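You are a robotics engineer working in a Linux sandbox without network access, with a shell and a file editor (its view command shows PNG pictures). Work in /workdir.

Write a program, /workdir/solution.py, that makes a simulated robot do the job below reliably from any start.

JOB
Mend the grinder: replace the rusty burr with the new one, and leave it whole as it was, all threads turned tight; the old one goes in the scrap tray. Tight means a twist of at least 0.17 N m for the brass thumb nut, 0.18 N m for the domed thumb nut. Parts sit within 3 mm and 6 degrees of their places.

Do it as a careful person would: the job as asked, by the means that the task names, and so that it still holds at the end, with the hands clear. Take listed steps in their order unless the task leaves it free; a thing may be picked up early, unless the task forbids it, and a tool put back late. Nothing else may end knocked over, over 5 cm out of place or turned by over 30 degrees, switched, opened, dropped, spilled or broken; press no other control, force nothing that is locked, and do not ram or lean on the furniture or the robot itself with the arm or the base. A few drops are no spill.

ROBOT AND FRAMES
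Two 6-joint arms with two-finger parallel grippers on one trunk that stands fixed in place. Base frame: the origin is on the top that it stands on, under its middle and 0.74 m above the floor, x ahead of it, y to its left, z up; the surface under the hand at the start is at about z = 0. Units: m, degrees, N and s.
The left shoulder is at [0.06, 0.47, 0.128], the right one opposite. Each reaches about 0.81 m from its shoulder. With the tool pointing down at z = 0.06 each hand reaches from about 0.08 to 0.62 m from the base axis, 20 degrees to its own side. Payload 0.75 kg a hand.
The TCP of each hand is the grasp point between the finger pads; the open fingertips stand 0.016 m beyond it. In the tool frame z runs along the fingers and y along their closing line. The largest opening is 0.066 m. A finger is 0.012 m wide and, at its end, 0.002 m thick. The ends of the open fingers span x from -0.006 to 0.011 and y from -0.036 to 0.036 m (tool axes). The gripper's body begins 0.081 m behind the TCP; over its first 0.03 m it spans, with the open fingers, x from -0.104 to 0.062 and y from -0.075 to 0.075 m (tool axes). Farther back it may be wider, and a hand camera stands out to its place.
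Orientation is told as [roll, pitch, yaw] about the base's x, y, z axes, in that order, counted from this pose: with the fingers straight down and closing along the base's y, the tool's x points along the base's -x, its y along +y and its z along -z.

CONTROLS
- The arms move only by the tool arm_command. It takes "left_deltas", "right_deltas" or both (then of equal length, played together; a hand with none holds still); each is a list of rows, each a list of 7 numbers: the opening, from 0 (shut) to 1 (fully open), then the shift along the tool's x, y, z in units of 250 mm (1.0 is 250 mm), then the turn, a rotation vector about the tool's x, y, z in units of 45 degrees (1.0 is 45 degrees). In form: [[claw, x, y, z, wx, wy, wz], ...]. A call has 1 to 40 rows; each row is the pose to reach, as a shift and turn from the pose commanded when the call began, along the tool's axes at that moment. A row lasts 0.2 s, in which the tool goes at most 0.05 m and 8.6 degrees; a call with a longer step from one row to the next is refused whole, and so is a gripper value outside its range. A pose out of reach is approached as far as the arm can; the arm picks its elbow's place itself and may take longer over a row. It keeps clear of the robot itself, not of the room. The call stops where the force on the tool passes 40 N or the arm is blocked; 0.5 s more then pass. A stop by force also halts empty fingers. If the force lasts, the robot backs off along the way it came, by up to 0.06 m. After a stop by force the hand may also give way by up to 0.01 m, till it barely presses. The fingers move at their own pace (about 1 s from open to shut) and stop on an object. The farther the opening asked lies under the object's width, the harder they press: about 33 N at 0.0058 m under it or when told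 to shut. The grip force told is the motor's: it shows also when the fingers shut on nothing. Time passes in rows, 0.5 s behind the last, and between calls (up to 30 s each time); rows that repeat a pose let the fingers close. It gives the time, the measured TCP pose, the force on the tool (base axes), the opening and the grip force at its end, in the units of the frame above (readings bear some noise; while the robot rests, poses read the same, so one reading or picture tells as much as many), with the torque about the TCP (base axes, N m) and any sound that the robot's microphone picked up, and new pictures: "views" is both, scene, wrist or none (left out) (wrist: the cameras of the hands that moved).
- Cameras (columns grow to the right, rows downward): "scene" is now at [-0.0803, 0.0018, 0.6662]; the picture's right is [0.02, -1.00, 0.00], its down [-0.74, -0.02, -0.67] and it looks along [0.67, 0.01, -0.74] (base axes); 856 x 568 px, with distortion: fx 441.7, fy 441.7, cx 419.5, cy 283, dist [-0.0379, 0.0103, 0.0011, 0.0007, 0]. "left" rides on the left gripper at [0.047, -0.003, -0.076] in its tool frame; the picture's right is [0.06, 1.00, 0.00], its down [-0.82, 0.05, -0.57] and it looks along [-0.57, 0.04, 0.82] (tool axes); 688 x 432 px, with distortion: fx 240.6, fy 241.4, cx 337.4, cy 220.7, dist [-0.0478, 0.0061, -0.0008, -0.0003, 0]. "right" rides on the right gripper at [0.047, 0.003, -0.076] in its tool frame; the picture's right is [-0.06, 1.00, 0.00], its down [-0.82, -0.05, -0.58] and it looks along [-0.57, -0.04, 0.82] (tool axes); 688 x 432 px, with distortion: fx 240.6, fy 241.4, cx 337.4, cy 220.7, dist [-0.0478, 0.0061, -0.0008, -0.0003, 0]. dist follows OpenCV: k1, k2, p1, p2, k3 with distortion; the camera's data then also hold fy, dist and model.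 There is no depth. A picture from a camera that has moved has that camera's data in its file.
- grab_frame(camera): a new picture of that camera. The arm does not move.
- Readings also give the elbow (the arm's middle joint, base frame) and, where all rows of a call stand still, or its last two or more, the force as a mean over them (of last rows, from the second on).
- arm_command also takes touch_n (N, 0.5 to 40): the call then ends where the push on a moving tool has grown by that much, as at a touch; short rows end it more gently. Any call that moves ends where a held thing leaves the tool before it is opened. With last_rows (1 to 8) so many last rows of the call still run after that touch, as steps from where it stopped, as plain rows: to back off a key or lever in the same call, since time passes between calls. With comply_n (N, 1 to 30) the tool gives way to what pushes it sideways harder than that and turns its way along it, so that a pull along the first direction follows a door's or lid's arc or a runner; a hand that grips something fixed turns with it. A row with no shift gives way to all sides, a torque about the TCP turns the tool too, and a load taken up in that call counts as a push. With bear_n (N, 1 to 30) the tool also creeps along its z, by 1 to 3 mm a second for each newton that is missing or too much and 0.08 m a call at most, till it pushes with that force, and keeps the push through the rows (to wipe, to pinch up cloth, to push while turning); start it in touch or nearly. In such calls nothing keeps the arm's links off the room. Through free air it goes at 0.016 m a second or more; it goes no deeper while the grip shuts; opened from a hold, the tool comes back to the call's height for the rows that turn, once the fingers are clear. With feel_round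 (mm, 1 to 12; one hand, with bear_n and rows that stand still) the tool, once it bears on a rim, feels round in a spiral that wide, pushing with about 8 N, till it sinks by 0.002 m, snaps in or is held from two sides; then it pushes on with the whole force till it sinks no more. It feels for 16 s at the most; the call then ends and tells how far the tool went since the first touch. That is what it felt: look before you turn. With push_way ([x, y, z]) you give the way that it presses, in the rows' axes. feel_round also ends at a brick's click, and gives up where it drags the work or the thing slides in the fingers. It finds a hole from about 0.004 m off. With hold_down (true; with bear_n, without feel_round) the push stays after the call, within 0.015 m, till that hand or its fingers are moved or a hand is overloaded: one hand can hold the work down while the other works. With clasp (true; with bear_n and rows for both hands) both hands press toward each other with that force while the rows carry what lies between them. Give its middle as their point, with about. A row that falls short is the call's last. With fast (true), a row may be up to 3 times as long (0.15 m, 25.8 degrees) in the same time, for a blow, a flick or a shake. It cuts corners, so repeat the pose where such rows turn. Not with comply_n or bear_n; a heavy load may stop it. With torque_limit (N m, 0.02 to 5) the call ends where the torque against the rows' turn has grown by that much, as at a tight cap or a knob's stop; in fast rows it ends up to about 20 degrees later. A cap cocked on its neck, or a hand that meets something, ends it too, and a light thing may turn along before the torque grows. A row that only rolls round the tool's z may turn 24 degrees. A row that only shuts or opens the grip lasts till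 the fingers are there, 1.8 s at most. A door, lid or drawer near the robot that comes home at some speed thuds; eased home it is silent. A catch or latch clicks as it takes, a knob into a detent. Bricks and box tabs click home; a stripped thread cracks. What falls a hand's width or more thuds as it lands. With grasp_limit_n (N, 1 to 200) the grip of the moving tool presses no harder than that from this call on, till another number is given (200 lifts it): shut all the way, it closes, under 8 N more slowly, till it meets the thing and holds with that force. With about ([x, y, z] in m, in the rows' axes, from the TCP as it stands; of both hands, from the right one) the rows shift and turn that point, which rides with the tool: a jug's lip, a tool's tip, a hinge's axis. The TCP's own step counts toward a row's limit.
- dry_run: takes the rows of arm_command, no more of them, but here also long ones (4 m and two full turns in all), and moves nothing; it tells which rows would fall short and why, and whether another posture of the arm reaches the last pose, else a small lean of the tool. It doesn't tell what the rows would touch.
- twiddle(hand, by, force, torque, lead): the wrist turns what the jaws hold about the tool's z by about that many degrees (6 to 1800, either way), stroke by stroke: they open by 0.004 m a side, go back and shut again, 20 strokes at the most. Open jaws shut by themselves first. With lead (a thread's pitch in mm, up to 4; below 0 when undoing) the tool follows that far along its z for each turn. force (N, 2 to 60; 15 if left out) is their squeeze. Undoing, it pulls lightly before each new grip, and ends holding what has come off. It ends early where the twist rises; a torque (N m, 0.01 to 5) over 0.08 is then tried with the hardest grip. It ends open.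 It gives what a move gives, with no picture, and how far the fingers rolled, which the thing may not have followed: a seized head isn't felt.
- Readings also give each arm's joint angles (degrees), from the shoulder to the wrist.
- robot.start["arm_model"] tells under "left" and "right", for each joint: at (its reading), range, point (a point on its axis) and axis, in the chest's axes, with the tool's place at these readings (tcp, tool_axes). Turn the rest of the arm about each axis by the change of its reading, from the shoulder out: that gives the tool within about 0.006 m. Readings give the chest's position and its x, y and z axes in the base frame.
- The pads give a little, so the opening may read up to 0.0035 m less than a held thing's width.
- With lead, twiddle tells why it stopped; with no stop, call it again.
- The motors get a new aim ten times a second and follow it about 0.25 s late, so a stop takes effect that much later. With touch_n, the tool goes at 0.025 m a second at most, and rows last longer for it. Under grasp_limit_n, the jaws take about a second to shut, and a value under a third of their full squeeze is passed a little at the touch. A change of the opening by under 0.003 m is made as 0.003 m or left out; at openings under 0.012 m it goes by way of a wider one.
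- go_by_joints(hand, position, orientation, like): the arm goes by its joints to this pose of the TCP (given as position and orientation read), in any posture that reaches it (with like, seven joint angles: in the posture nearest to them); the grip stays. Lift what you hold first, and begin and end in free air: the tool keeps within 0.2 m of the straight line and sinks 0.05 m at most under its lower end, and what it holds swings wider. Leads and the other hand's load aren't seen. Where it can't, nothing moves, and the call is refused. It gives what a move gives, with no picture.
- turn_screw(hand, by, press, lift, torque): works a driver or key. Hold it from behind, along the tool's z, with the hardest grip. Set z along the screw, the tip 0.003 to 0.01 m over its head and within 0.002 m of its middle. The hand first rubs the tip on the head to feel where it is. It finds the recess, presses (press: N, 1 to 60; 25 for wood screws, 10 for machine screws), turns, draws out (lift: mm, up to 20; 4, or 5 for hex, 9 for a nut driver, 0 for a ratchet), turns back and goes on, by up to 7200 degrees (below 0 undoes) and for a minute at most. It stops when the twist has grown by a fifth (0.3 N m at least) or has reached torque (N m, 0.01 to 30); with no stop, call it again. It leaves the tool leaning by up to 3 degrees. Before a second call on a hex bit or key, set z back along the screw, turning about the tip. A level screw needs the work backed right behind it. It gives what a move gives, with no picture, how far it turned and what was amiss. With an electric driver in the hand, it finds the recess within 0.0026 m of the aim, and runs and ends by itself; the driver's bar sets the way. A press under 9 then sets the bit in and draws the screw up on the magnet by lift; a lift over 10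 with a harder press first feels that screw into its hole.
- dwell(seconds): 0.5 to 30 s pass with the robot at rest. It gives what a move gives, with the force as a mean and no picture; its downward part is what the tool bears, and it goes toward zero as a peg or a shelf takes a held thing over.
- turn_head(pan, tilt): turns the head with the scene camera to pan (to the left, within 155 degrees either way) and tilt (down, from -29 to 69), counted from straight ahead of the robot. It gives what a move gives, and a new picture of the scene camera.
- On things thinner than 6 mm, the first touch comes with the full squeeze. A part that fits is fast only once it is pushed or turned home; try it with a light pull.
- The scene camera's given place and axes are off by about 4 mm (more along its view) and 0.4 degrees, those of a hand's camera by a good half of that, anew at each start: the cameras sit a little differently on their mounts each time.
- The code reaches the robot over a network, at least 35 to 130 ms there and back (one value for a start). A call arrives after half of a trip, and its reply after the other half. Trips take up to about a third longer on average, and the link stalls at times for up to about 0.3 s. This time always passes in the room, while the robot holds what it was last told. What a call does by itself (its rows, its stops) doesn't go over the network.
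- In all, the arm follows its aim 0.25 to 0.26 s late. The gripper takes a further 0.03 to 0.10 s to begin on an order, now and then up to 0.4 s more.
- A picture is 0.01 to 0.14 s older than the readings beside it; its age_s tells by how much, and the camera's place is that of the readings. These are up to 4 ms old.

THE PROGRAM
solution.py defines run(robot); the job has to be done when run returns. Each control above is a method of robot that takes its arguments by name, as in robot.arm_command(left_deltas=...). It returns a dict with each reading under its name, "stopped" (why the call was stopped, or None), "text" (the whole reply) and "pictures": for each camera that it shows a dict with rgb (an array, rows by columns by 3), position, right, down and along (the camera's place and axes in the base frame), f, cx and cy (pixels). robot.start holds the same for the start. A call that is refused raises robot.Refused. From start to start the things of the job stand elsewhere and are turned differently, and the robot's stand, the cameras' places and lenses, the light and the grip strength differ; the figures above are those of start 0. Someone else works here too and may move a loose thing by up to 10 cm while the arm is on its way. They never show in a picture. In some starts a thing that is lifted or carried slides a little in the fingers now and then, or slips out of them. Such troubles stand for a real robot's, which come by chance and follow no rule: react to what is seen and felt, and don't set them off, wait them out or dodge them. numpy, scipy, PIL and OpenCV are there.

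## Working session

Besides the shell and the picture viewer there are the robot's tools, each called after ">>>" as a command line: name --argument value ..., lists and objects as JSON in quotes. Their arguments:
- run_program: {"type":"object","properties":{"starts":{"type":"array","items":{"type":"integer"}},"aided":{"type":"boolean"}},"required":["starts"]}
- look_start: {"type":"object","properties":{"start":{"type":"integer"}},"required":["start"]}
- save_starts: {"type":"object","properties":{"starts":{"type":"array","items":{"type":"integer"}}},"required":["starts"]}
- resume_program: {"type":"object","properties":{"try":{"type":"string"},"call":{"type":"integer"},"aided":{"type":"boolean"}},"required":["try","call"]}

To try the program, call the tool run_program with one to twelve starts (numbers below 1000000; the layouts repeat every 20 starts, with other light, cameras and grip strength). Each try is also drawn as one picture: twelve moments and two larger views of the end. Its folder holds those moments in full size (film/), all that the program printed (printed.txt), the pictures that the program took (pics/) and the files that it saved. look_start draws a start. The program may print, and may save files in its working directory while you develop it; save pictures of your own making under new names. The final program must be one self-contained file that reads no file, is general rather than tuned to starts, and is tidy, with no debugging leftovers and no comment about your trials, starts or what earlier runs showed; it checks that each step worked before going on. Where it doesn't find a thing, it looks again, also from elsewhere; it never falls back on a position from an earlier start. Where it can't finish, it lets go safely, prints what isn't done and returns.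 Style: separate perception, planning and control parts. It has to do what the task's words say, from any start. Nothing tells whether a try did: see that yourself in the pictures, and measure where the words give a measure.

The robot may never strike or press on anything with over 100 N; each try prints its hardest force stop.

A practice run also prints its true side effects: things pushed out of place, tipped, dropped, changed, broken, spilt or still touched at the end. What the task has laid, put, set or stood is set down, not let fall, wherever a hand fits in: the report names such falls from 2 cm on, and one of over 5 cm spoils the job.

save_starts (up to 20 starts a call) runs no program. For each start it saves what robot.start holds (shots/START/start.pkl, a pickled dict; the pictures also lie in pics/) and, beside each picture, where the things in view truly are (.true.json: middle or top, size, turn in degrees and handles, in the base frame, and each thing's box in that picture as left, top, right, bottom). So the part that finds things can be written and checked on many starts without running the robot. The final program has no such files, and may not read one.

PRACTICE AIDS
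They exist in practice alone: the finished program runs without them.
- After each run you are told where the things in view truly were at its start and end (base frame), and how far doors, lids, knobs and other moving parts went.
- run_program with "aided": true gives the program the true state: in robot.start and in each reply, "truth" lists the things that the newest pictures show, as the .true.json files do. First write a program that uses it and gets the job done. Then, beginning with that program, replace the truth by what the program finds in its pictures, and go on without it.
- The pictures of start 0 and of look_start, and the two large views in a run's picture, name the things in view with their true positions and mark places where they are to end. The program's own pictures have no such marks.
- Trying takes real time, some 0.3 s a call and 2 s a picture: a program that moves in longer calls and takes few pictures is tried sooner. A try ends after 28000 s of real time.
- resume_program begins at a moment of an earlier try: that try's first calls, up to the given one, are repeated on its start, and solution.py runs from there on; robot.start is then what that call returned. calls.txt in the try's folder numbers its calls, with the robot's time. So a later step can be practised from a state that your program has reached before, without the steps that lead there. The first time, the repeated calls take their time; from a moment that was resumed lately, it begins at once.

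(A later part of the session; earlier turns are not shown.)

```bash
cd /workdir/dev; sed -n 360,700p p5_job.py
```

```text
    def hover(self, arm, goal, height=HOVER):
        """Carries the load to a height over its goal; gives the pose that it is to take there."""
        put = self.planner.plan_put(arm, self.load, self.held, goal)
        if put is None:
            raise Trouble(f"there is no way to put the {self.load.name} down")
        self.travel(arm, self.tool_for(put[1], height))
        return put[1]

    def set_down(self, arm, goal):
        """Stands the load on the board or in the tray."""
        thing, world = self.load, self.world
        frame = self.hover(arm, goal)
        self.sight_load(arm, arm.picture())
        if goal == "tray":
            if not self.find_tray(chain([self.rig.look(0, 56)], self.bench_views())):
                raise Lost("the scrap tray is not where it was")
            frame = self.hover(arm, goal)
        self.lower(arm, frame)
        height = self.height_over(arm, frame)
        if height > 0.013:
            world.shunned.append((thing.kind.shape, frame))
            raise Trouble(f"something is in the way of the {thing.name}")
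        load = arm.pose @ self.held
        floor = height + carry(frame, thing.kind.shape.corners)[:, 2].min()
        self.release(arm, upright(*load[:2, 3], floor, yaw_of(load)))
        if tilt_of(load) > 15:
            thing.lose(thing.frame)
        else:
            self.insist(arm, thing, wide=True)
            thing.placed = goal == "tray" and world.in_tray(thing)

    def line_up(self, arm, aim, height, wide=False):
        """Holds the load over a pose in the grinder's frame, by pictures of both unless the load hides the grinder."""
        for attempt in range(4):
            view = arm.picture()
            hidden = self.load is self.world.hopper
            seen = (self.fix(arm, view, wide and attempt == 0) or hidden) & self.sight_load(arm, view)
            tool = self.tool_for(self.world.body @ aim, height)
            miss = difference(tool, arm.pose)
            if seen and np.hypot(*miss[:2]) < 0.001 and abs(miss[2]) < 0.004:
                return
            self.check(arm, arm.settle(tool, height=0.003))
        if not seen:
            raise Trouble(f"the {self.load.name} is not seen over its seat")

    def mount(self, arm):
        """Puts the load on its seat, and tightens it if it is a nut."""
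        thing, kind, world = self.load, self.load.kind, self.world
        aim = inverse(world.body) @ self.hover(arm, "seat", kind.clear)
        self.line_up(arm, aim, kind.clear - 0.003, wide=True)
        if kind.clear - kind.gate > 0.02:
            self.move(arm, self.tool_for(world.body @ aim, kind.gate + 0.018), 0.008)
            self.line_up(arm, aim, kind.gate + 0.012)
        self.sink(arm, aim)
        if kind.thread:
            self.screw(arm, thing)
        else:
            self.release(arm, world.body @ (aim @ CRANK_SAG if kind is CRANK_KIND else aim), seated=True)
        self.inspect(arm, thing)

    def sink(self, arm, aim):
        """Lowers the load along its shaft or stud; where it catches, eases it up and lines it up anew."""
        kind, floor = self.load.kind, (self.world.body @ aim)[2, 3]
        for attempt in range(6):
            self.lower(arm, self.world.body @ aim, kind.gate)
            view = arm.picture()
            self.fix(arm, view)
            self.sight_load(arm, view, floor + kind.thread)
            height = self.height_over(arm, self.world.body @ aim)
            if height < kind.thread - 0.0045:
                raise Trouble(f"the {self.load.name} has missed its seat")
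            if height < ((kind.thread + kind.gate) / 2 if kind.thread else 0.0035):
                return
            if attempt % 2 == 0 or not self.wiggle(arm):
                arm.relax()
                self.lift(arm, floor + height + 0.007)
                self.line_up(arm, aim, height + 0.005)
        raise Trouble(f"the {self.load.name} does not go onto its seat")

    def inspect(self, arm, thing):
        """Checks that a part sits on its seat, if need be from farther off."""
        world = self.world
        views = self.close_views(carry(world.seat(thing), thing.kind.shape.middle), 0.18, (0, 0))
        nearby = [thing.frame] if self.sight(arm, thing) else []
        for frame in chain(nearby, (find_on_seat(view, world, thing) for view in views)):
            if frame is not None:
                thing.frame, seat = frame, world.seat(thing)
                thing.placed = np.linalg.norm(difference(frame, seat)[:3]) < 0.0028
                if thing.placed and thing is world.hopper:
                    thing.frame = upright(*frame[:2, 3], seat[2, 3], yaw_of(frame))
                if thing.placed:
                    return
        raise Trouble(f"the {thing.name} does not sit right")

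    # ---- threads ----

    def centre(self, arm, thing, yaw, drop=0.0):
        """Looks at a nut between the open fingers and centres them on it; gives its height over its seat."""
        thing.frame = shifted(thing.frame, -drop * UP)
        self.insist(arm, thing)
        height = thing.frame[2, 3] - self.world.seat(thing)[2, 3]
        if height < -0.003:
            thing.lose(thing.frame)
            raise Lost(f"the {thing.name} is not on its thread")
        self.check(arm, arm.settle(upright(*thing.frame[:3, 3]) @ grasp_for(thing.kind, yaw), side=0.001))
        arm.relax()
        return height

    @staticmethod
    def strokes(arm, kind, sweep, count, **options):
        """Grips, turns clockwise by sweep, lets go and turns back, count times."""
        wide = kind.opening
        return arm.roll([(0, 0), (0, sweep), (0, sweep), (wide, sweep), (wide, 0), (wide, 0)] * count, **options)

    def roll_to(self, arm, kind, turning, share):
        """Turns the open fingers to a share of the clockwise stroke."""
        angle = share * turning.sweep - turning.used(arm.yaw)
        if abs(angle) > 3:
            self.check(arm, arm.roll([(kind.opening, angle)] * 2))

    @staticmethod
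    def most_strokes(sweep):
        return 40 // (4 + 2 * int(np.ceil(sweep / 23.5)))

    def unscrew(self, arm, thing):
        """Turns a nut off its thread, pulling at it after each of the last strokes; ends with it in the grip."""
        kind, turning = thing.kind, self.turning(arm, thing)
        sweep, per_stroke = turning.sweep, turning.sweep / 360 * PITCH
        self.roll_to(arm, kind, turning, 1)
        turned, count = 0.0, 0
        while turned < 2 * kind.thread:
            height = max(turned, self.centre(arm, thing, turning.first - sweep, -count * per_stroke))
            count = min(self.most_strokes(sweep), int((kind.thread - 0.0005 - height) / per_stroke))
            if count > 0:
                self.check(arm, self.strokes(arm, kind, -sweep, count))
            else:
                count, self.held = 1, inverse(arm.pose) @ shifted(thing.frame, per_stroke * UP)
                self.check(arm, arm.roll([(0, 0), (0, -sweep), (0, -sweep)]))
                if self.comes_off(arm, 0.0018, 8):
                    return
                self.check(arm, arm.roll([(kind.opening, 0), (kind.opening, sweep), (kind.opening, sweep)]))
            turned += count * per_stroke
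        raise Trouble(f"the {thing.name} does not come off its thread")

    def turning(self, arm, thing):
        turning = self.planner.turning(arm, thing)
        if turning is None:
            raise Trouble(f"there is no room to turn the {thing.name}")
        return turning

    def screw(self, arm, thing):
        """Starts the held nut on its thread, runs it down and tightens it."""
        kind, turning = thing.kind, self.turning(arm, thing)
        sweep, wide = turning.sweep, kind.opening
        self.check(arm, arm.roll([(0, sweep), (0, sweep)]))
        arm.relax()
        thing.frame, thing.seated, self.load = upright(*(arm.pose @ self.held)[:3, 3]), True, None
        self.check(arm, arm.roll([(wide, 0), (wide, -sweep), (wide, -sweep)]))
        self.run_down(arm, thing, turning)
        for _ in range(3):
            if thing is self.world.dome and not self.crank_within(arm, turning, 1.5):
                self.straighten_crank()
                self.approach(thing, Grasp(arm, grasp_for(kind, turning.first - yaw_of(thing.frame)), kind.girth))
            self.tighten(arm, thing, turning)
            if thing is not self.world.dome or self.crank_within(arm, turning, 3.5):
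                return self.move(arm, shifted(arm.pose, 0.022 * UP))
            self.roll_to(arm, kind, turning, 1)
            self.check(arm, self.strokes(arm, kind, -sweep, 1))
            self.roll_to(arm, kind, turning, 0)
        raise Trouble("the crank does not stay straight")

    def run_down(self, arm, thing, turning):
        """Spins a nut down till it is about a turn from its seat."""
        per_stroke = turning.sweep / 360 * PITCH
        turned, count = per_stroke, 0
        while turned < 2 * thing.kind.thread:
            left = self.centre(arm, thing, turning.first, count * per_stroke)
            count = min(self.most_strokes(turning.sweep), int((left - 0.0012) / per_stroke))
            if count < 1:
                return
            self.check(arm, self.strokes(arm, thing.kind, turning.sweep, count))
            turned += count * per_stroke
        raise Trouble(f"the {thing.name} does not run down its thread")

    def tighten(self, arm, thing, turning):
        free = []
        for _ in range(8):
            for _ in range(1 if turning.sweep > 120 else 3):
                if self.snug(arm, thing.kind, turning, free):
                    return
            self.centre(arm, thing, turning.first)
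        raise Trouble(f"the {thing.name} does not get tight")

    def crank_within(self, arm, turning, limit):
        """Whether the crank, which has play on its square, is seen within so many degrees of its place."""
        crank = self.world.crank
        for share in (0, 0.5, 1):
            self.roll_to(arm, DOMED_KIND, turning, share)
            view = arm.picture()
            self.fix(arm, view)
            seat = self.world.seat(crank)
            match = see_part(view, CRANK, seat, [0.0007, 0.0007, 0.0005], [1.5, 0.5, 5], self.world.solids(crank), 16)
            if match.share > 0.35 and match.count > 18:
                crank.frame = match.frame
                self.roll_to(arm, DOMED_KIND, turning, 0)
                return abs(wrap(yaw_of(match.frame) - yaw_of(seat))) < limit
        return False

    def straighten_crank(self):
        """Shuts the fingers on the crank's knob where it ought to be."""
        self.move(self.busy, shifted(self.busy.pose, 0.025 * UP))
        plan = self.planner.plan_knob(self.busy)
        if plan is None:
            raise Trouble("the crank's knob cannot be reached")
        arm, tool = plan
        aim = inverse(self.world.body) @ tool
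        self.travel(arm, shifted(tool, KNOB_KIND.clear * UP))
        arm.set_opening(FULL_OPENING)
        self.fix(arm, arm.picture(), wide=True)
        self.move(arm, self.world.body @ aim)
        self.fix(arm, arm.picture())
        arm.settle(self.world.body @ aim, height=0.003)
        arm.set_opening(0.0)
        arm.set_opening(KNOB_KIND.opening)
        self.world.crank.frame = self.world.seat(self.world.crank)
        self.move(arm, shifted(arm.pose, KNOB_KIND.clear * UP))

    def snug(self, arm, kind, turning, free):
        """One slow stroke that feels for the seat, and there tightens the nut; tells whether it is tight."""
        sweep, tight = turning.sweep, False
        if arm.roll([(0, 0), (0, sweep), (0, sweep)], pace=8, torque_limit=0.1):
            friction, twists = np.clip(np.median(free or [0.06]), 0.03, 0.15), [0, 0]
            while not tight and turning.used(arm.yaw) < sweep + 2:
                if len(twists) > 8 and max(twists[-3:]) < friction + 0.07:
                    break
                arm.roll([(0, 2.0)] * 3)
                twists.append(arm.read("ft_torque")[2])
                tight = np.mean(twists[-2:]) > friction + self.TIGHT
        else:
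            free.append(arm.read("ft_torque")[2])
        arm.set_opening(kind.opening)
        if not tight:
            self.roll_to(arm, kind, turning, 0)
        return tight

    # ---- whole steps ----

    def bring(self, thing, goal):
        """Brings a part to its goal, or first frees it, stands it up or puts it where the other arm reaches it."""
        plan = self.planner.plan_move(thing, goal, self.busy)
        if plan is None:
            on_top = thing.astray and thing.raised
            thing.lose(thing.frame)
            thing.cover = self.world.cover_of(thing) if on_top else None
            raise Trouble(f"the {thing.name} cannot be reached where it lies")
        thing, goal, grasp = plan
        self.take(thing, grasp)
        if goal == "seat":
            self.mount(grasp.arm)
        else:
            self.set_down(grasp.arm, goal)

    def put_away(self, arm):
        """Sets the load aside or, where that cannot be done, lowers it onto whatever is under it."""
        thing, seat = self.load, self.world.seat(self.load)
        position = (arm.pose @ self.held)[:3, 3]
        try:
            threaded = distance_across(position, seat[:3, 3]) < 0.05
            self.lift(arm, seat[2, 3] + thing.kind.clear if threaded else position[2] + 0.015)
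            self.set_down(arm, "aside")
            if thing.frame is not None:
                thing.lose(thing.frame)
        except Trouble:
            if self.load:
                self.lower(arm, shifted(arm.pose @ self.held, -(arm.pose @ self.held)[2, 3] * UP))
                thing.lose(arm.pose @ self.held)
                self.release(arm, None)

    def withdraw(self):
        """Empties the working hand and draws it up."""
        arm = self.busy
        if self.load:
            self.put_away(arm)
        elif arm is not None:
            arm.relax()
            if arm.opening == 0:
                arm.set_opening(min(max(arm.width, 0.01) + FINGER_ROOM, FULL_OPENING))
            with suppress(Trouble):
                self.move(arm, shifted(arm.pose, 0.03 * UP))


# ======================================================================================
# The job
# ======================================================================================

MOST_STEPS, MOST_SETBACKS = 60, 18


def mend(worker):
    """Works step by step from what is known to be where, and takes up the work again after a setback."""
    setbacks, upset, unsure = 0, False, True
    worker.clear_view()
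    for _ in range(MOST_STEPS):
        try:
            if upset:
                worker.withdraw()
            if unsure:
                worker.survey()
            upset = unsure = False
            worker.find_all()
            step = worker.planner.next_step()
            if step is None:
                return
            worker.bring(*step)
        except Trouble as trouble:
            print(f"Setback: {trouble}")
            setbacks, upset, unsure = setbacks + 1, True, unsure or not isinstance(trouble, Lost)
            if setbacks > MOST_SETBACKS:
                break
    raise Impasse("too much went wrong")


def run(robot):
    worker = Worker(robot)
    try:
        mend(worker)
        print("The grinder has its new burr and is whole again; the rusty burr is in the scrap tray.")
    except Exception as error:
        undone = ", ".join(thing.name for thing in worker.world.things if not thing.placed)
        print(f"Not finished: {error}. Not in place: {undone}.")
        with suppress(Trouble):
            worker.withdraw()
    with suppress(Trouble):
        worker.rest()
```

```bash
cd /workdir/dev; cat p2b_world.py
```

```text
# ======================================================================================
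# Perception: the things on the bench
# ======================================================================================

RAISED = 0.07      # what rests higher than this is on the grinder


@dataclass(eq=False)
class Thing:
    """A part of the grinder."""
    name: str
    kind: Kind
    seat: np.ndarray            # its pose in the body's frame when the grinder is whole
    frame: np.ndarray = None    # None while it is in a hand or lost
    last: np.ndarray = None     # its pose when it got lost, till it is in a hand again
    seated: bool = False        # it is on its shaft or stud
    placed: bool = False        # it is as the job wants it in the end
    cover: "Thing" = None       # the part that has to come off before it can be seen or reached

    @property
    def buried(self):
        return self.frame is None and self.cover is not None and self.cover.seated

    @property
    def astray(self):
        return self.frame is not None and self.last is not None and not self.seated and not self.placed

    @property
    def fallen(self):
        return bool(self.kind.handles) and tilt_of(self.frame) > 30

    @property
    def raised(self):
        return self.frame[2, 3] > RAISED

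    def lose(self, last):
        self.last, self.frame, self.seated, self.placed = last, None, False, False


def lattice(xs, ys, pitch, z=0.0):
    x, y = np.meshgrid(np.arange(*xs, pitch), np.arange(*ys, pitch))
    return np.c_[x.ravel(), y.ravel(), np.full(x.size, z)]


def headings(period, step):
    return [upright(0, 0, 0, yaw) for yaw in np.arange(0, period, step)]


class World:
    """Where everything is believed to be. The grinder's body is the landmark that the arms are aligned to."""

    BENCH = ((0.0, 0.60), (-0.62, 0.62))

    def __init__(self, shoulders):
        self.body, self.board, self.tray = np.eye(4), None, None
        self.shunned = []       # (shape, pose) pairs: places that proved bad for setting a part down
        self.fixtures = [(MAST, np.eye(4))] + [(FOOT, upright(*shoulder, 0)) for shoulder in shoulders]
        self.dome = Thing("domed nut", DOMED_KIND, upright(0, 0, 0.151))
        self.crank = Thing("crank", CRANK_KIND, upright(0, 0, 0.139))
        self.nuts = [Thing(f"{place} brass nut", BRASS_KIND, upright(x, y, 0.089))
                     for place, (x, y) in zip(("front", "rear"), STUDS)]
        self.hopper = Thing("hopper", HOPPER_KIND, upright(0, 0, 0.085))
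        self.old_burr = Thing("rusty burr", BURR_KIND, upright(0, 0, 0.085))
        self.new_burr = Thing("new burr", BURR_KIND, upright(0, 0, 0.085))
        self.stack = [self.dome, self.crank, *self.nuts, self.hopper]
        self.things = [*self.stack, self.old_burr, self.new_burr]
        for thing in self.things[:-1]:
            thing.frame, thing.seated, thing.placed = thing.seat, True, thing in self.stack

    def move_body(self, frame):
        for thing in self.things:
            if thing.seated:
                thing.frame = frame @ inverse(self.body) @ thing.frame
        self.body = frame

    def take_in(self, view):
        """Learns from a picture of the bench where the grinder and its board are; tells whether both were seen."""
        body = find_grinder(view, self)
        if body is None:
            return False
        if self.board is not None:
            body = upright(*body[:3, 3], yaw_of(self.body) + wrap(yaw_of(body) - yaw_of(self.body), 90))
        self.move_body(body)
        board = find_board(view, self)
        self.board = self.board if board is None else board
        return self.board is not None

    def seat(self, thing):
        return self.body @ thing.seat

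    def shape_of(self, thing):
        return SEATED_HOPPER if thing is self.hopper and thing.seated else thing.kind.shape

    def grinder(self, *skip):
        """The body and what sits on it, as (shape, pose) pairs."""
        return [(BODY, self.body)] + [(self.shape_of(thing), thing.frame) for thing in self.things
                                      if thing.seated and thing not in skip]

    def solids(self, *skip):
        """Everything that stands on the bench."""
        loose = [(thing.kind.shape, thing.frame) for thing in self.things
                 if not thing.seated and thing.frame is not None and thing not in skip]
        return self.grinder(*skip) + loose + ([] if self.tray is None else [(TRAY, self.tray)])

    def loose_near(self, thing, within):
        """The loose parts that come close to a part, itself first."""
        tree = cKDTree(carry(thing.frame, thing.kind.shape.cloud))
        gaps = {other: tree.query(carry(other.frame, other.kind.shape.cloud))[0].min() - (other is thing)
                for other in self.things if other.frame is not None and not other.seated and not other.placed}
        return sorted((other for other in gaps if gaps[other] < within), key=gaps.get)

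    def cloud(self, *skip):
        members = self.solids(*skip) + self.fixtures + [(BACKDROP, self.board)]
        return np.vstack([carry(frame, shape.cloud) for shape, frame in members])

    def on_board(self, points, inset=0.0):
        local = carry(inverse(self.board), points)
        return (np.abs(local[..., :2]) < BOARD.corners[:, :2].max(0) - inset).all(-1)

    def in_tray(self, thing):
        middle = carry(inverse(self.tray) @ thing.frame, thing.kind.shape.middle)
        return bool((np.abs(middle) < [0.045, 0.035, 0.035]).all())

    def cover_of(self, thing):
        """The part on the grinder that a lost part may have fallen into or against, or None."""
        lost_over_it = thing.last is not None and distance_across(thing.last[:3, 3], self.body[:3, 3]) < 0.1
        covers = (self.hopper, self.old_burr, self.new_burr) if lost_over_it or thing.cover else ()
        return next((cover for cover in covers if cover.seated and thing is not self.hopper), None)

    def level(self, points, inset=0.0):
        """Height of the board or the bench under the points."""
        return np.where(self.on_board(points, inset), BOARD_TOP, 0.0)

    def floor_spots(self, pitch, near=None, within=None):
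        """Places where a loose thing may rest."""
        spots = lattice(*self.BENCH, pitch)
        if near is not None:
            spots = spots[distance_across(spots, near) < within]
        spots[:, 2] = self.level(spots)
        free = carry(inverse(self.board), spots)[:, 0] < 0.2
        for shape, frame in self.fixtures + [(BODY, self.body)]:
            free &= shape.clearance(carry(inverse(frame), spots + [0, 0, 0.005])) > 0.004
        return spots[free]

    def hiding_spots(self, thing, pitch, near, within):
        """Places where a lost part may rest: also on top of the grinder, but not where another part is."""
        levels = [(0.072, 0.087), (0.04, 0.097)]
        if self.hopper.seated:
            levels += [(0.036, 0.11), (0.06, 0.124), (0.06, 0.136)]
        top = carry(self.body, np.vstack([lattice((-half, half), (-half, half), pitch, z) for half, z in levels]))
        spots = np.vstack([self.floor_spots(pitch, near, within), top[distance_across(top, near) < within]])
        others = [carry(other.frame, other.kind.shape.cloud) for other in self.things
                  if other.frame is not None and other is not thing and self.hopper not in (other, thing)]
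        return spots[cKDTree(np.vstack(others)).query(spots + 0.01 * UP)[0] > 0.008] if others else spots


def best_of(view, shape, guesses, prior, obstacles=(), reaches=(5, 3, 2, 1.5)):
    """Refines what detect gave, and ranks it by score and fit together."""
    matches = [(score, Fit(view, shape, frame, prior, obstacles).refine(frame, reaches)) for score, frame in guesses]
    return sorted(((score + 0.5 * match.share, match) for score, match in matches), key=lambda pair: -pair[0])


def find_grinder(view, world):
    """The pose of the grinder's body in a picture of the bench, or None."""
    whole = Group([(shape, inverse(world.body) @ frame) for shape, frame in world.grinder()])
    guesses = detect(view, whole, headings(360, 10), lattice((0.12, 0.56), (-0.42, 0.42), 0.012, BOARD_TOP), 0.012,
                     tile=0.22)
    guesses += [(score, frame @ heading) for score, frame in guesses[:1] for heading in headings(360, 90)[1:]]
    prior = spread([0.008, 0.008, 0.0005], [0.1, 0.1, 5])
    matches = [match for _, match in best_of(view, whole, guesses, prior, reaches=(7, 5, 3, 2, 1.5))]
    best = max(matches, key=Match.worth, default=None)
    if best is None or best.share < 0.33 or best.count < 100:
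        return None
    return upright(*best.frame[:2, 3], BOARD_TOP, yaw_of(best.frame))


def find_board(view, world):
    """The pose of the board's top, its x away from the robot, or None."""
    x, y = world.body[:2, 3]
    guesses = detect(view, BOARD, headings(180, 2), lattice((x - 0.12, x + 0.12), (y - 0.3, y + 0.3), 0.012, BOARD_TOP),
                     0.012, tile=2.0)
    ranked = best_of(view, BOARD, guesses, spread([0.01, 0.01, 0.003], [0.4, 0.4, 2]), world.grinder(), (7, 5, 3, 2))
    if not ranked or ranked[0][1].share < 0.4:
        return None
    frame = ranked[0][1].frame
    return upright(*frame[:2, 3], BOARD_TOP, wrap(yaw_of(frame), 180))


def find_tray(view, world):
    """The pose of the scrap tray in a picture of the bench, or None."""
    guesses = detect(view, TRAY, headings(180, 10), world.floor_spots(0.008), 0.008, world.grinder(), tile=0.16)
    prior = spread([0.005, 0.005, 0.003], [0.5, 0.5, 4])
    ranked = best_of(view, TRAY, guesses, prior, world.grinder(), (7, 5, 3, 2, 1.5))
    return next((levelled(match.frame) for merit, match in ranked if merit > 0.7), None)


def leeway(kind, tilt, spin):
    """Angles by which a part may be turned about its own axes; a round part's spin does not show."""
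    return [tilt, tilt, spin if kind.yaws else 0.01]


def resting_guesses(view, world, thing, near, within, apart):
    """Rough poses of a loose part, in any way that it can lie, with their scores."""
    kind = thing.kind
    pitch, rests = 0.007 if kind.yaws else 0.004, kind.rests
    if thing.last is None:
        rests = [rest for rest in rests if tilt_of(rest) < 1]
    spots = world.hiding_spots(thing, pitch, near, within)
    return detect(view, kind.shape, rests, spots, pitch, world.solids(thing), apart=apart, face_on=kind is HOPPER_KIND)


def see_resting(view, world, thing, frame, tries=1):
    tilt = 7 if frame[2, 3] > RAISED else 1 if tilt_of(frame) < 1 else 5
    return see_part(view, thing.kind.shape, frame, 0.0035, leeway(thing.kind, tilt, 7), world.solids(thing), tries)


def part_guesses(view, world, thing, near, within):
    """Fits of a loose part with their merits, the best first."""
    matches = [(score, see_resting(view, world, thing, frame))
               for score, frame in resting_guesses(view, world, thing, near, within, 360)]
    return sorted(((score + 0.5 * match.share, match) for score, match in matches), key=lambda pair: -pair[0])


def twins(kind, frame):
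    """Poses that look much the same: a nut's end for end, and the hopper's after a quarter turn."""
    if kind is HOPPER_KIND:
        return [frame @ upright(0, 0, 0, 90)]
    return [frame @ pivot(np.array(point), [0, 180, 0]) for point in kind.handles if kind.thread]


def evidence(view, world, thing, frame):
    outline = outline_in(view, thing.kind.shape, frame, world.solids(thing))
    return Scan(view, outline, frame[:3, 3], 2).evidence() if len(outline) else 0.0


def bore_evidence(view, kind, frame):
    """What speaks for or against a pose that shows the domed nut's bore, which is dark in its shiny face."""
    ray = view.eye - frame[:3, 3]
    facing = -frame[:3, 2] @ ray / np.linalg.norm(ray) - 0.2
    if kind is not DOMED_KIND or facing < 0 or not visible(view, frame[None, :3, 3])[0]:
        return 0.0
    rings = carry(frame, [circle(radius, 0, 12)[:, :3] for radius in (0.001, 0.0063)])
    bore, face = view.sample(view.project(rings)).mean((1, 2))
    return 15 * facing * np.clip(0.7 - bore / max(face, 1), -0.3, 0.4)


def recognise(views, world, thing, point):
    """The pose of a part that close pictures from several sides show near a point, or None."""
    guesses = [guess for view in views for guess in resting_guesses(view, world, thing, point, 0.035, 25)]
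    best, most, present = None, 0.0, False
    for score, guess in guesses + [(0, twin) for _, frame in guesses for twin in twins(thing.kind, frame)]:
        matches = [see_resting(view, world, thing, guess, 5) for view in views]
        proofs = [evidence(view, world, thing, match.frame) for view, match in zip(views, matches)]
        match = matches[np.argmax(proofs)]
        if match.share > 0.5:
            present |= np.mean(proofs) > 10 * (1.1 - score - 0.5 * match.share)
            proof = sum(proofs) + sum(bore_evidence(view, thing.kind, each.frame) for view, each in zip(views, matches))
            best, most = (match.frame, proof) if proof > most else (best, most)
    if present and thing is world.hopper:
        return min((best @ half for half in headings(360, 180)), key=lambda frame: -frame[:3, 0] @ thing.last[:3, 0])
    return best if present else None


def find_on_seat(view, world, thing):
    """The pose of a part that a close picture shows anywhere along its shaft or stud, or None."""
    kind, seat = thing.kind, world.seat(thing)
    best = max((see_part(view, kind.shape, shifted(seat, height * UP), [0.001, 0.001, 0.002],
                         leeway(kind, 1 if kind.thread else 5, 5), world.solids(thing), 3)
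                for height in np.arange(0, kind.gate + 0.004, 0.004)), key=Match.worth)
    return best.frame if best.share > 0.45 and best.count > 20 and best.frame[2, 3] > seat[2, 3] - 0.003 else None


def camera_mount(view, mount, width):
    """The pose of a hand's camera in the tool frame, put right by where the fingers show in its picture."""
    view.frame = mount
    match = Fit(view, Fingers(width), np.eye(4), spread(0.0025, 0.2)).search(8)
    return inverse(match.frame) @ mount if match.share > 0.5 else None


def see_tool(view, tool, doubt, landmarks, hints, obstacles, tries):
    """The true pose of the tool, from where the landmarks show in its camera's picture.

    Hints are known less exactly: they only help to tell edges apart that look alike.
    """
    def group(members):
        return Group([(shape, inverse(tool) @ frame) for shape, frame in members])

    rough = Fit(view, group(landmarks + hints), tool, doubt, obstacles).search(tries, 10 if tries > 1 else 7)
    match = Fit(view, group(landmarks), tool, doubt, obstacles + hints).refine(rough.frame, (1.5, 1.5))
    return replace(match, frame=tool @ inverse(match.frame) @ tool)


def see_part(view, shape, expected, shift, angle, obstacles, tries=1):
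    """Fits a part near its expected pose; shift and angle say how far off that may be, in the part's axes."""
    axes = np.kron(np.eye(2), expected[:3, :3])
    prior = axes @ spread(shift, angle) @ axes.T
    return Fit(view, shape, expected, prior, obstacles).search(tries, 10 if tries > 4 else 5)


def see_load(view, shape, expected, pads, has_yaw, obstacles):
    """Fits a gripped part near its expected pose; pads is the frame between the finger pads."""
    lever = np.eye(6)
    lever[:3, 3:] = np.radians(np.cross(expected[:3, 3] - pads[:3, 3], np.eye(3)))
    axes = lever @ np.kron(np.eye(2), pads[:3, :3])
    prior = axes @ spread([0.0015, 0.001, 0.002], [1.2, 2.5, 1.5]) @ axes.T
    if not has_yaw:
        spin = np.r_[0, 0, 0, expected[:3, 2]]
        prior -= 0.999 * np.outer(prior @ spin, prior @ spin) / (spin @ prior @ spin)
    return Fit(view, shape, expected, prior, obstacles).search(2, 5)


class Alignment:
    """A Kalman filter over what the joints of both arms are off by, and over the grinder's x, y and yaw."""

    JOINTS = np.array([1.2, 1.0, 1.0, 2.5, 2.5, 2.5])
    BODY = np.array([0.006, 0.006, 2.5])

    def __init__(self, world, arms):
        self.world, self.arms = world, arms
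        self.doubt = np.diag(np.r_[self.JOINTS, self.JOINTS, 0, 0, 0] ** 2)
        self.seen_at = {arm.side: arm.joints for arm in arms}

    def forget_body(self):
        self.doubt[-3:], self.doubt[:, -3:] = 0, 0
        self.doubt += np.diag(np.r_[0.2 * self.JOINTS, 0.2 * self.JOINTS, self.BODY] ** 2)

    def grown(self, arm, shoved):
        """The doubt at a new picture: greater after a long way, and much greater if the grinder was shoved."""
        travel = np.linalg.norm((arm.joints - self.seen_at[arm.side]) * [1, 1, 1, 1, 1, 0.3])
        drift = self.JOINTS * (0.12 if shoved else min(0.02 + 0.0016 * travel, 0.1))
        drifts = [drift * (other is arm) for other in self.arms] + [self.BODY * (0.55 if shoved else 0.07)]
        return self.doubt + np.diag(np.concatenate(drifts) ** 2)

    def slopes(self, arm):
        """How the tool moves against the grinder for a change of each unknown."""
        tool, jacobian = arm.chain.forward(arm.joints + arm.offsets)
        swing = np.r_[np.radians(np.cross(UP, tool[:3, 3] - self.world.body[:3, 3])), UP]
        return np.column_stack([jacobian * (other is arm) for other in self.arms] + [-np.eye(6)[:, :2], -swing])

    def pose_doubt(self, arm, doubt):
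        slopes = self.slopes(arm)
        return slopes @ doubt @ slopes.T + spread(0.00005, 0.02)

    def correct(self, arm, match, doubt):
        """Takes up the pose of a tool that a picture of the grinder gave."""
        slopes, seen = self.slopes(arm), inverse(self.world.body) @ match.frame
        gain = doubt @ slopes.T @ np.linalg.inv(self.pose_doubt(arm, doubt))
        for _ in range(3):
            change = gain @ difference(self.world.body @ seen, arm.pose)
            for other, step in zip(self.arms, change[:-3].reshape(-1, 6)):
                other.offsets = other.offsets + step
            self.world.move_body(nudged(self.world.body, np.r_[change[-3:-1], 0, 0, 0, change[-1]]))
        self.doubt = doubt - gain @ slopes @ doubt + gain @ match.covariance @ gain.T
        self.doubt = (self.doubt + self.doubt.T) / 2
        self.seen_at[arm.side] = arm.joints
```

```bash
cd /workdir/dev; cat p1b_parts.py; cat res.sh; cat e_drop.py; cat ../tr.sh; cat dv.py; ls /workdir; ls /workdir/runs | tail -30
```

```text
# Each part's frame lies at the middle of its underside; the body's x points away from its drawer.
STUDS = ((-0.057, 0.057), (0.057, -0.057))
BODY = Shape(
    [block(0.0798, 0.0798, (0.001, 0.012), 100, 1), block(0.068, 0.068, (0.012, 0.081)),
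     block(0.0738, 0.0738, (0.0814, 0.0849), 140, 1), block((-0.072, -0.068), 0.044, (0.013, 0.053)),
     block((-0.089, -0.072), 0.008, (0.025, 0.041)), lathe([(0.005, 0.085), (0.005, 0.139)], 16, sides=12),
     lathe([(0.004, 0.139), (0.003, 0.160)], sides=8), *wall([(0.025, 0.085), (0.030, 0.085), (0.028, 0.0952),
                                                             (0.026, 0.0952)], 8),
     *[lathe([(0.003, 0.085), (0.003, 0.0995)], 0, 0, x, y, 8) for x, y in STUDS]],
    [circle(0.025, 0.0956, 40, 1), circle(0.028, 0.0956, 40, -1), *[circle(0.002, 0.1, 8, -1, x, y) for x, y in STUDS]])
SEATED_HOPPER = Shape(
    [lathe([(0.011, 0.040), (0.011, 0.054)], sides=12), block(0.0055, 0.044, (0.041, 0.0465)),
     *wall([(0.031, 0.004), (0.035, 0.004), (0.047, 0.040), (0.047, 0.048), (0.045, 0.048)], 12),
     *[block(span, 0.069, (0, 0.0038)) for span in ((-0.069, -0.03), (0.03, 0.069))],
     *[block(0.03, span, (0, 0.0038)) for span in ((-0.069, -0.03), (0.03, 0.069))]],
    [circle(0.0434, 0.0484, 70, 1), circle(0.011, 0.054, 16),
     *[segment((i * 0.0057, j * 0.013, 0.0465), (i * 0.0057, j * 0.04, 0.0465), 8) for i in (1, -1) for j in (1, -1)]])
HOPPER = Shape(
    SEATED_HOPPER.lumps,
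    [*SEATED_HOPPER.edges, circle(0.0062, 0.054, 12, 1), *[circle(0.004, 0.0039, 10, 0, x, y) for x, y in STUDS]],
    [block(0.069, 0.069, (0.0003, 0.0037), 110, 1)])
BRASS_NUT = Shape(
    [lathe([(0.0131, 0.0053), (0.0131, 0.016)], 44), lathe([(0.0083, 0), (0.0083, 0.0053)], 16, sides=12)],
    [circle(0.0130, 0.016, 20), circle(0.0037, 0.016, 8, 1), circle(0.0130, 0.0053, 16), circle(0.0083, 0, 20),
     circle(0.0037, 0, 8, -1)])
DOMED_NUT = Shape(
    [lathe([(0.014, 0.005), (0.014, 0.0145), (0.0105, 0.0172), (0.006, 0.0192), (0.001, 0.020)], 56),
     lathe([(0.009, 0), (0.009, 0.005)], 20, sides=12)],
    [circle(0.014, 0.0144, 24), circle(0.014, 0.005, 20), circle(0.009, 0, 20), circle(0.0037, 0, 16, -1)])
CRANK = Shape(
    [block(0.0092, 0.0092, (0, 0.012), 20), block(0.007, (-0.089, -0.009), (0, 0.004), 50),
     lathe([(0.007, 0.006), (0.0122, 0.014), (0.0122, 0.0316), (0.008, 0.036)], 36, y=-0.0832)],
    [rectangle(0.004, 0.004, 0.012, 4, 1), rectangle(0.0092, 0.0092, 0.012, 6)])
BURR = Shape(
    [lathe([(0.0116, 0.022), (0.0116, 0.035)], 24), lathe([(0.0198, 0), (0.0198, 0.002), (0.012, 0.022)], 24)],
    [circle(0.0116, 0.035, 32), circle(0.0063, 0.035, 20, 1), circle(0.0063, 0, 16, -1)])
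BOARD = Shape([block(0.16, 0.36, (-0.012, 0))], [rectangle(0.16, 0.36, 0, 40, -1)])
TRAY = Shape(
    [block(0.053, 0.043, (0, 0.003)),
     *[block(0.054, span, (0, 0.021)) for span in ((-0.044, -0.0425), (0.0425, 0.044))],
     *[block(span, 0.044, (0, 0.021)) for span in ((-0.054, -0.0525), (0.0525, 0.054))]],
    [rectangle(0.055, 0.045, 0.022, 12, -1, 0.007), rectangle(0.052, 0.042, 0.022, 12, 1, 0.007),
     rectangle(0.0505, 0.0405, 0.006, 12, -1, 0.007)])
BOARD_TOP, TRAY_FLOOR = 0.012, 0.004
# Room kept free behind the board, where the leaflet stands, and round the robot's mast and feet.
BACKDROP = Shape([Lump([(x, y, z) for x, z in ((0.19, 0), (0.23, 0.27), (0.24, 0)) for y in (-0.36, 0.36)])])
MAST = Shape([block((-0.08, 0.05), 0.04, (0, 0.4))])
FOOT = Shape([lathe([(0.11, 0), (0.11, 0.02), (0.07, 0.12)], sides=10)])


@dataclass(frozen=True, eq=False)
class Kind:
    """What is known of a sort of part."""
    shape: Shape
    tip: float              # height of the fingertips over its underside when it is gripped
    girth: float            # its width between the pads
    gate: float = 0.0       # height over its seat at which its bore meets the shaft or stud
    clear: float = 0.025    # height over its seat from which it can move sideways
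    thread: float = 0.0     # length of its thread
    yaws: tuple = ()        # the ways to grip it, if it is not round
    weight: float = 0.0     # in newtons, if it is heavy enough to be felt
    falls: tuple = ()       # turns about its y after which it can also lie or lean
    handles: tuple = ()     # points by which it is gripped then

    @property
    def opening(self):
        return self.girth + FINGER_ROOM

    @cached_property
    def rests(self):
        """The poses in which it can lie on a level top, with its middle over the origin."""
        rests = []
        for fall in (0, *self.falls):
            yaws = range(0, 360, 8) if self.yaws else range(0, 360, 20) if fall % 180 else [0]
            rests += [self.resting(turn([0, 0, yaw]) @ turn([0, fall, 0])) for yaw in yaws]
        return rests

    def resting(self, axes):
        return pose(-np.r_[(axes @ self.shape.middle)[:2], (self.shape.corners @ axes[2]).min()], axes)


PITCH = 0.001
FINGER_ROOM = 0.011
KNOB = (0.0, -0.0832, 0.022)
DOMED_KIND = Kind(DOMED_NUT, tip=0.003, girth=0.026, gate=0.009, clear=0.022, thread=0.0065,
                  falls=(90, 180), handles=((0, 0, 0.010),))
BRASS_KIND = Kind(BRASS_NUT, tip=0.003, girth=0.0235, gate=0.011, clear=0.023, thread=0.0063,
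                  falls=(90, 180), handles=((0, 0, 0.0105),))
CRANK_KIND = Kind(CRANK, tip=0.0035, girth=0.0177, gate=0.021, clear=0.036, yaws=(90, -90),
                  falls=(80, -80, 180), handles=(KNOB, (0, 0, 0.006)))
HOPPER_KIND = Kind(HOPPER, tip=0.036, girth=0.0201, gate=0.035, clear=0.088, yaws=(90, -90), weight=5.0,
                   falls=(10, 20, 30, 40, 50))
BURR_KIND = Kind(BURR, tip=0.0235, girth=0.0212, gate=0.075, clear=0.087,
                 falls=(107, 180), handles=((0, 0, 0.029), (0, 0, 0.017), (0, 0, 0.003)))
KNOB_KIND = Kind(CRANK, tip=0.017, girth=0.024)
CRANK_SAG = pose((0, 0, 0.001), turn([10, 0, 0]))       # how the crank hangs on its square without the nut


cd /workdir/dev; echo "CFG=dict($1)" > e_cfg.py; sh mk.sh e_cfg.py e_res.py; cd /tmp && python -c "
import sys; sys.path.insert(0,'/workdir'); import solution; print('built')"
DROP=dict(n=0,rng=None,at=None,w=None,seen={})
def _hover(w,a,goal,*x):
    DROP['w']=w; key=(w.load.name,goal); first=key not in DROP['seen']; DROP['seen'][key]=1
    p=0.3 if w.load.name=='hopper' else 0.1 if w.load.name=='crank' else 0.2 if goal=='aside' else 0.35
    if first and DROP['n']<3 and DROP['rng'].random()<p: DROP['at']=DROP['rng'].uniform(0.05,1.0); DROP['n']+=1
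hook(Worker,'hover',pre=_hover)
_route=Planner.route
def _droute(self,arm,tool,opening,load=None,margin=0.014):
    way=_route(self,arm,tool,opening,load,margin)
    if DROP['at'] is None or not load: return way
    s=DROP['at']*len(way); DROP['at']=None; i=min(int(s),len(way)-1); pts=[arm.joints+arm.offsets,*way]
    for q in way[:i]+[next(arm.chain.blend(pts[i],pts[i+1],[s-i]))]: arm.swing(q)
    print('DROP',DROP['w'].load.name,np.round(arm.pose[:3,3],2).tolist()); arm.send([np.eye(4)],[arm.width+.008]); arm.send([np.eye(4)],[0.0])
    if arm.width>.01: arm.send([np.eye(4)],[arm.width+.012]); arm.go(shifted(arm.pose,.03*UP)); arm.send([np.eye(4)],[0.0])
    DROP['w'].check_grip(arm)
    return way[i:]
Planner.route=_droute
def run(robot):
    DROP['rng']=np.random.default_rng(int(robot.start['pictures']['scene']['rgb'].astype(int).sum())%99991)
    guarded(lambda:_run(robot))
# usage: tr.sh run start from to [exclude-regex]
awk -v a=$3 -v b=$4 '$1>=a && $1<=b' /workdir/runs/$1_start$2/trace.txt | grep -Ev "${5:-zzzz}" | sed -E 's/ +/ /g; s/, /,/g; s/(front|rear) brass nut/\1/; s/move miss/mv/' | cut -c1-${W:-150}
import sys,pickle,glob,os
_src=''.join(open(os.environ.get('SRC','/workdir/dev/')+f).read() for f in open('/workdir/dev/mk.sh').read().split('cat ')[1].split(' devlog')[0].split())
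exec(_src)
np.set_printoptions(suppress=True,linewidth=200,precision=4)
def rundir(n): return glob.glob('/workdir/runs/%03d_*'%n if isinstance(n,int) else '/workdir/runs/%03d_start%d'%tuple(n))[0]
def loadlog(n): return pickle.load(open(rundir(n)+'/log.pkl','rb'))
def views(n):
    out=[]
    for i,(a,b,d) in enumerate(loadlog(n)):
        if a=='grab':
            v=View(d['picture']); v.i=i+1; v.cam=b; v.d=d; v.given=v.frame
            if 'frame' in d: v.frame=d['frame']
            out.append(v)
    return out
def draw(v,pts=(),k=2,roi=None,gam=1,label=None):
    im=v.rgb[...,::-1]
    if gam!=1: im=(255*(im/255.)**gam).astype(np.uint8)
    im=cv2.resize(im,None,fx=k,fy=k,interpolation=cv2.INTER_CUBIC)
    for P,col in zip(pts,[(0,255,0),(255,0,255),(255,255,0),(0,0,255)]*9):
        for u,w in (v.project(np.asarray(P)[:,:3]) if np.shape(P)[-1]>=3 else P):
            if 0<=u<2000 and 0<=w<2000: cv2.circle(im,(int(round((u+.5)*k-.5)),int(round((w+.5)*k-.5))),1,col,-1)
    if roi: im=im[int(roi[1]*k):int(roi[3]*k),int(roi[0]*k):int(roi[2]*k)].copy()
    cv2.putText(im,str(label if label is not None else getattr(v,'i','')),(3,15),0,.5,(0,255,255),1)
    return im
def grid(ims,n,path='/workdir/pics/z.png'):
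    h=max(i.shape[0] for i in ims); w=max(i.shape[1] for i in ims)
    ims=[cv2.copyMakeBorder(i,0,h-i.shape[0],0,w-i.shape[1],cv2.BORDER_CONSTANT) for i in ims]
    while len(ims)%n: ims.append(ims[0]*0)
    cv2.imwrite(path,np.vstack([np.hstack(ims[i:i+n]) for i in range(0,len(ims),n)]))
def mm(v): return np.round(np.asarray(v)*1e3,1).tolist()
def plot(ys,x=None,w=950,h=230,title='',dots=False):
    im=np.full((h,w,3),255,np.uint8); lo=min(np.nanmin(y) for y in ys); hi=max(np.nanmax(y) for y in ys)+1e-9
    for y,col in zip(ys,[(200,0,0),(0,0,220),(0,150,0),(0,140,200),(150,0,150),(0,0,0)]):
        xx=np.arange(len(y)) if x is None else np.asarray(x); P=np.c_[45+(xx-xx.min())/(np.ptp(xx)+1e-9)*(w-55),h-10-(np.asarray(y)-lo)/(hi-lo)*(h-20)].astype(np.int32)
        if not dots: cv2.polylines(im,[P],False,col,1,cv2.LINE_AA)
        for p in P: cv2.circle(im,tuple(int(a) for a in p),2,col,-1)
    cv2.putText(im,'%.2f'%hi,(0,14),0,.4,0); cv2.putText(im,'%.2f'%lo,(0,h-6),0,.4,0); cv2.putText(im,title+(' x %.2f..%.2f'%(xx.min(),xx.max()) if x is not None else ''),(60,14),0,.45,0); cv2.rectangle(im,(0,0),(w-1,h-1),(180,180,180))
    return im
def state(run,call):
    import io; key,b=pickle.load(open(rundir(run)+'/state.pkl','rb'))[call]
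    class U(pickle.Unpickler):
        def persistent_load(s,k): return globals()[k]
    return U(io.BytesIO(b)).load()
def grabs(run,calls=None):
    out=[]; files=sorted([f for f in glob.glob(rundir(run)+'/pics/*.png') if 'scene' not in f and '/000_' not in f],key=lambda f:int(os.path.basename(f).split('_')[0])); L=[l for l in loadlog(run) if l[0]=='grab']
    if len(files)!=len(L): print('pics',len(files),'grabs',len(L))
    for (a,b,d,n),f in zip(L,files[-len(L):]):
        if calls is None or n in calls:
            pic=dict(d['cam']); pic['rgb']=cv2.imread(f)[...,::-1]; v=View(pic); v.i=n; v.cam=b; v.d=d; v.given=v.frame
            v.frame=d['mount']; cov=np.zeros(v.covered.shape,np.uint8)
            for hull in Fingers(d['width']).hulls: cv2.fillConvexPoly(cov,cv2.convexHull(v.project(hull).astype(np.int32)),1)
            v.covered=cv2.dilate(cov,np.ones((7,7),np.uint8))>0
            v.frame=d['fits'][-1][0] if 'fits' in d else d['tool']@d['mount']; out.append(v)
    return out
dev
pics
runs
shots
solution.py
start0
tab.py
tr.sh
022_start56
022_start59
023_start59
024_start51
025_start1
025_start12
025_start13
025_start15
025_start4
025_start5
025_start7
025_start9
026_start7
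027_start7
028_start7
029_start1
030_start4
031_start12
032_start15
033_start0
033_start10
033_start11
033_start14
033_start2
033_start3
033_start6
033_start8
034_start11
035_start11
036_start11
```

```bash
cd /workdir/dev; W=170 sh ../tr.sh 033 10 76 125 | head -90; cat e_res.py
```

```text
78 mv [-0.4,0.8,-1.5] p [278.7,130.5,210.8] F [-0.9,-1.5,-1.8] Tz 0.01 w 21.1/0
78 FIND domed nut ([278,131,164],1,166) t 167.3
79 travel left miss [-0.5,0.3,1.7] q [55.0,1.0,96.0,4.0,85.0,-3.0] p [259.0,163.6,193.9] F [2.5,-5.0,1.9] Tz -0.01 w 21.1/0
81 guesses domed nut [('0.94 0.95/21',([281,76,120],5,0)),('0.92 0.91/40',([394,106,28],90,60)),('0.83 0.55/50',([235,152,12],0,0))] TRUE d=[46,-76,105] tilt 30 yaw -45.0
82 travel left miss [-1.7,2.4,-0.1] q [59.0,17.0,73.0,4.0,92.0,0.0] p [278.4,81.1,200.5] F [-3.5,4.8,-2.2] Tz 0.0 w 65.6/0
83 fix [-0.7,-0.3,-0.2] [0.1,0.1,0.0] 0.75 187 w91
83 fix [-0.8,-0.4,-0.2] [0.1,0.0,0.1] 0.75 187 w91
84 travel left miss [0.2,-2.9,-0.6] q [75.0,23.0,70.0,-25.0,97.0,107.0] p [248.6,55.7,189.6] F [0.5,0.3,0.9] Tz -0.07 w 65.6/0
85 fix [1.1,-0.2,0.4] [0.4,0.3,0.3] 0.74 122 w54
85 fix [1.2,-0.2,0.3] [0.4,0.4,0.3] 0.74 122 w53
85 recognise domed nut None TRUE d=[-235,-153,-25] tilt 30 yaw -45.0 at [0.235,0.153,0.025]
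88 travel left miss [-1.5,-1.2,2.0] q [37.0,33.0,67.0,18.0,86.0,-112.0] p [414.9,122.6,98.0] F [1.6,-1.5,2.9] Tz -0.03 w 65.6/0
90 travel left miss [0.7,-1.3,-1.6] q [39.0,42.0,52.0,13.0,98.0,-138.0] p [419.6,112.3,94.4] F [-7.6,7.0,-1.4] Tz 0.03 w 65.6/0
91 recognise domed nut None TRUE d=[-235,-153,-25] tilt 30 yaw -45.0 at [0.235,0.153,0.025]
92 travel left miss [-0.3,3.0,-0.8] q [-4.0,-30.0,106.0,5.0,104.0,-1.0] p [259.4,472.9,289.2] F [3.1,-0.5,2.1] Tz -0.01 w 65.6/0
93 guesses domed nut [('0.85 0.56/79',([317,2,156],177,-24)),('0.84 0.63/91',([307,2,169],179,37)),('0.80 0.58/41',([230,151,10],0,0))] TRUE d=[82,-151,121] tilt 30 yaw -
94 travel left miss [0.6,1.1,-8.9] q [59.0,47.0,19.0,3.0,117.0,2.0] p [317.5,5.3,207.8] F [-0.5,0.5,-0.1] Tz 0.03 w 65.6/0
95 fix [-0.6,-0.4,0.2] [0.0,0.0,-0.1] 0.99 152 w107
95 fix [-0.7,-0.4,0.2] [0.1,0.0,-0.1] 0.99 152 w107
96 travel left miss [0.5,-0.3,7.5] q [44.0,58.0,2.0,39.0,122.0,-82.0] p [350.2,20.1,213.8] F [3.9,-5.7,3.3] Tz 0.05 w 65.6/0
97 fix [-0.1,-1.3,0.3] [-0.2,-0.1,-0.1] 0.77 134 w63
97 fix [-0.1,-1.4,0.3] [-0.1,-0.1,-0.1] 0.80 137 w66
97 recognise domed nut None TRUE d=[-235,-153,-25] tilt 30 yaw -45.0 at [0.235,0.153,0.025]
97 PRINT Setback: the robot refused a move: row 4 steps farther than a row can; nothing moved
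97 WITHDRAW
99 >> left hand out of reach,approached as far as the arm can: row 2 (row 2: joint 3 at its end (1 is at the shoulder); short by 0.016 m and 3.0 degrees)
99 PRINT Setback: the left arm fell short of its aim
99 WITHDRAW
100 >> left hand out of reach,approached as far as the arm can: row 2 (row 2: joint 3 at its end (1 is at the shoulder); short by 0.012 m and 2.0 degrees)
100 PRINT Setback: the left arm fell short of its aim
100 WITHDRAW
100 PRINT Setback: the robot refused a move: row 5 steps farther than a row can; nothing moved
100 WITHDRAW
100 PRINT Setback: the robot refused a move: row 5 steps farther than a row can; nothing moved
100 WITHDRAW
100 PRINT Setback: the robot refused a move: row 5 steps farther than a row can; nothing moved
100 WITHDRAW
100 PRINT Setback: the robot refused a move: row 5 steps farther than a row can; nothing moved
100 WITHDRAW
100 PRINT Setback: the robot refused a move: row 5 steps farther than a row can; nothing moved
100 WITHDRAW
100 PRINT Setback: the robot refused a move: row 5 steps farther than a row can; nothing moved
100 WITHDRAW
100 PRINT Setback: the robot refused a move: row 5 steps farther than a row can; nothing moved
100 WITHDRAW
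100 PRINT Setback: the robot refused a move: row 5 steps farther than a row can; nothing moved
100 WITHDRAW
100 PRINT Setback: the robot refused a move: row 5 steps farther than a row can; nothing moved
100 WITHDRAW
100 PRINT Setback: the robot refused a move: row 5 steps farther than a row can; nothing moved
100 WITHDRAW
100 PRINT Setback: the robot refused a move: row 5 steps farther than a row can; nothing moved
100 WITHDRAW
100 PRINT Setback: the robot refused a move: row 5 steps farther than a row can; nothing moved
100 WITHDRAW
100 PRINT Setback: the robot refused a move: row 5 steps farther than a row can; nothing moved
100 WITHDRAW
100 PRINT Setback: the robot refused a move: row 5 steps farther than a row can; nothing moved
100 WITHDRAW
100 PRINT Setback: the robot refused a move: row 5 steps farther than a row can; nothing moved
100 Traceback (most recent call last):
100 PRINT Not finished: too much went wrong. Not in place: domed nut,rusty burr,new burr.
100 WITHDRAW
100 PRINT cpu 81
class Done(BaseException): pass
DROP=dict(n=0,rng=np.random.default_rng(CFG.get('seed',1)),at=None,w=None,bad=0)
MOST_STEPS,MOST_SETBACKS=120,60
def _hover(w,a,goal,*x):
    DROP['w']=w
    if (w.load.name,goal)==CFG['key']:
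        if DROP['n']>=len(CFG['drops']):
            if not CFG.get('go_on'): raise Done()
        else: DROP['at']=CFG['drops'][DROP['n']]; DROP['n']+=1; DROP['bad']=0
hook(Worker,'hover',pre=_hover)
def _wd(w):
    DROP['bad']+=1
    if DROP['bad']>CFG.get('bad',4): raise Done()
hook(Worker,'withdraw',pre=_wd)
_route=Planner.route
def _droute(self,arm,tool,opening,load=None,margin=0.014):
    way=_route(self,arm,tool,opening,load,margin)
    if DROP['at'] is None or not load: return way
    d=DROP['at']; DROP['at']=None; pts=[arm.joints+arm.offsets,*way]
    _,i,q=min(((abs(distance_across(arm.chain.tool_at(q)[:3,3],tool[:3,3])-d),i,q) for i in range(len(way)) for q in arm.chain.blend(pts[i],pts[i+1],np.linspace(0.02,1,50))),key=lambda x:x[0])
    for q in way[:i]+[q]: arm.swing(q)
    print('DROP',DROP['w'].load.name,d,np.round(arm.pose[:3,3],2).tolist()); arm.send([np.eye(4)],[arm.width+.008]); arm.send([np.eye(4)],[0.0])
    if arm.width>.01: arm.send([np.eye(4)],[arm.width+.012]); arm.go(shifted(arm.pose,.03*UP)); arm.send([np.eye(4)],[0.0])
    DROP['w'].check_grip(arm)
    return way[i:]
Planner.route=_droute
def run(robot):
    w,key=unsnap(robot,'/workdir/runs/'+CFG['run'],CFG['call'])
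    if not hasattr(w.planner,'turnings'): w.planner.turnings={}
    for t in w.world.things:
        if 'buried' in t.__dict__:
            t.cover=w.world.hopper if t.__dict__.pop('buried') else None
            if t.frame is not None and t.name not in CFG.get('astray',()): t.last=None
    sv=Worker.survey; first=[1]
    def once(s):
        if first: first.pop()
        else: sv(s)
    Worker.survey=once; Worker.clear_view=lambda s:key==('withdraw',) and s.withdraw()
    def go():
        try: mend(w); print('whole')
        except Done: print('done',DROP['n'],DROP['bad'])
    guarded(go)
```

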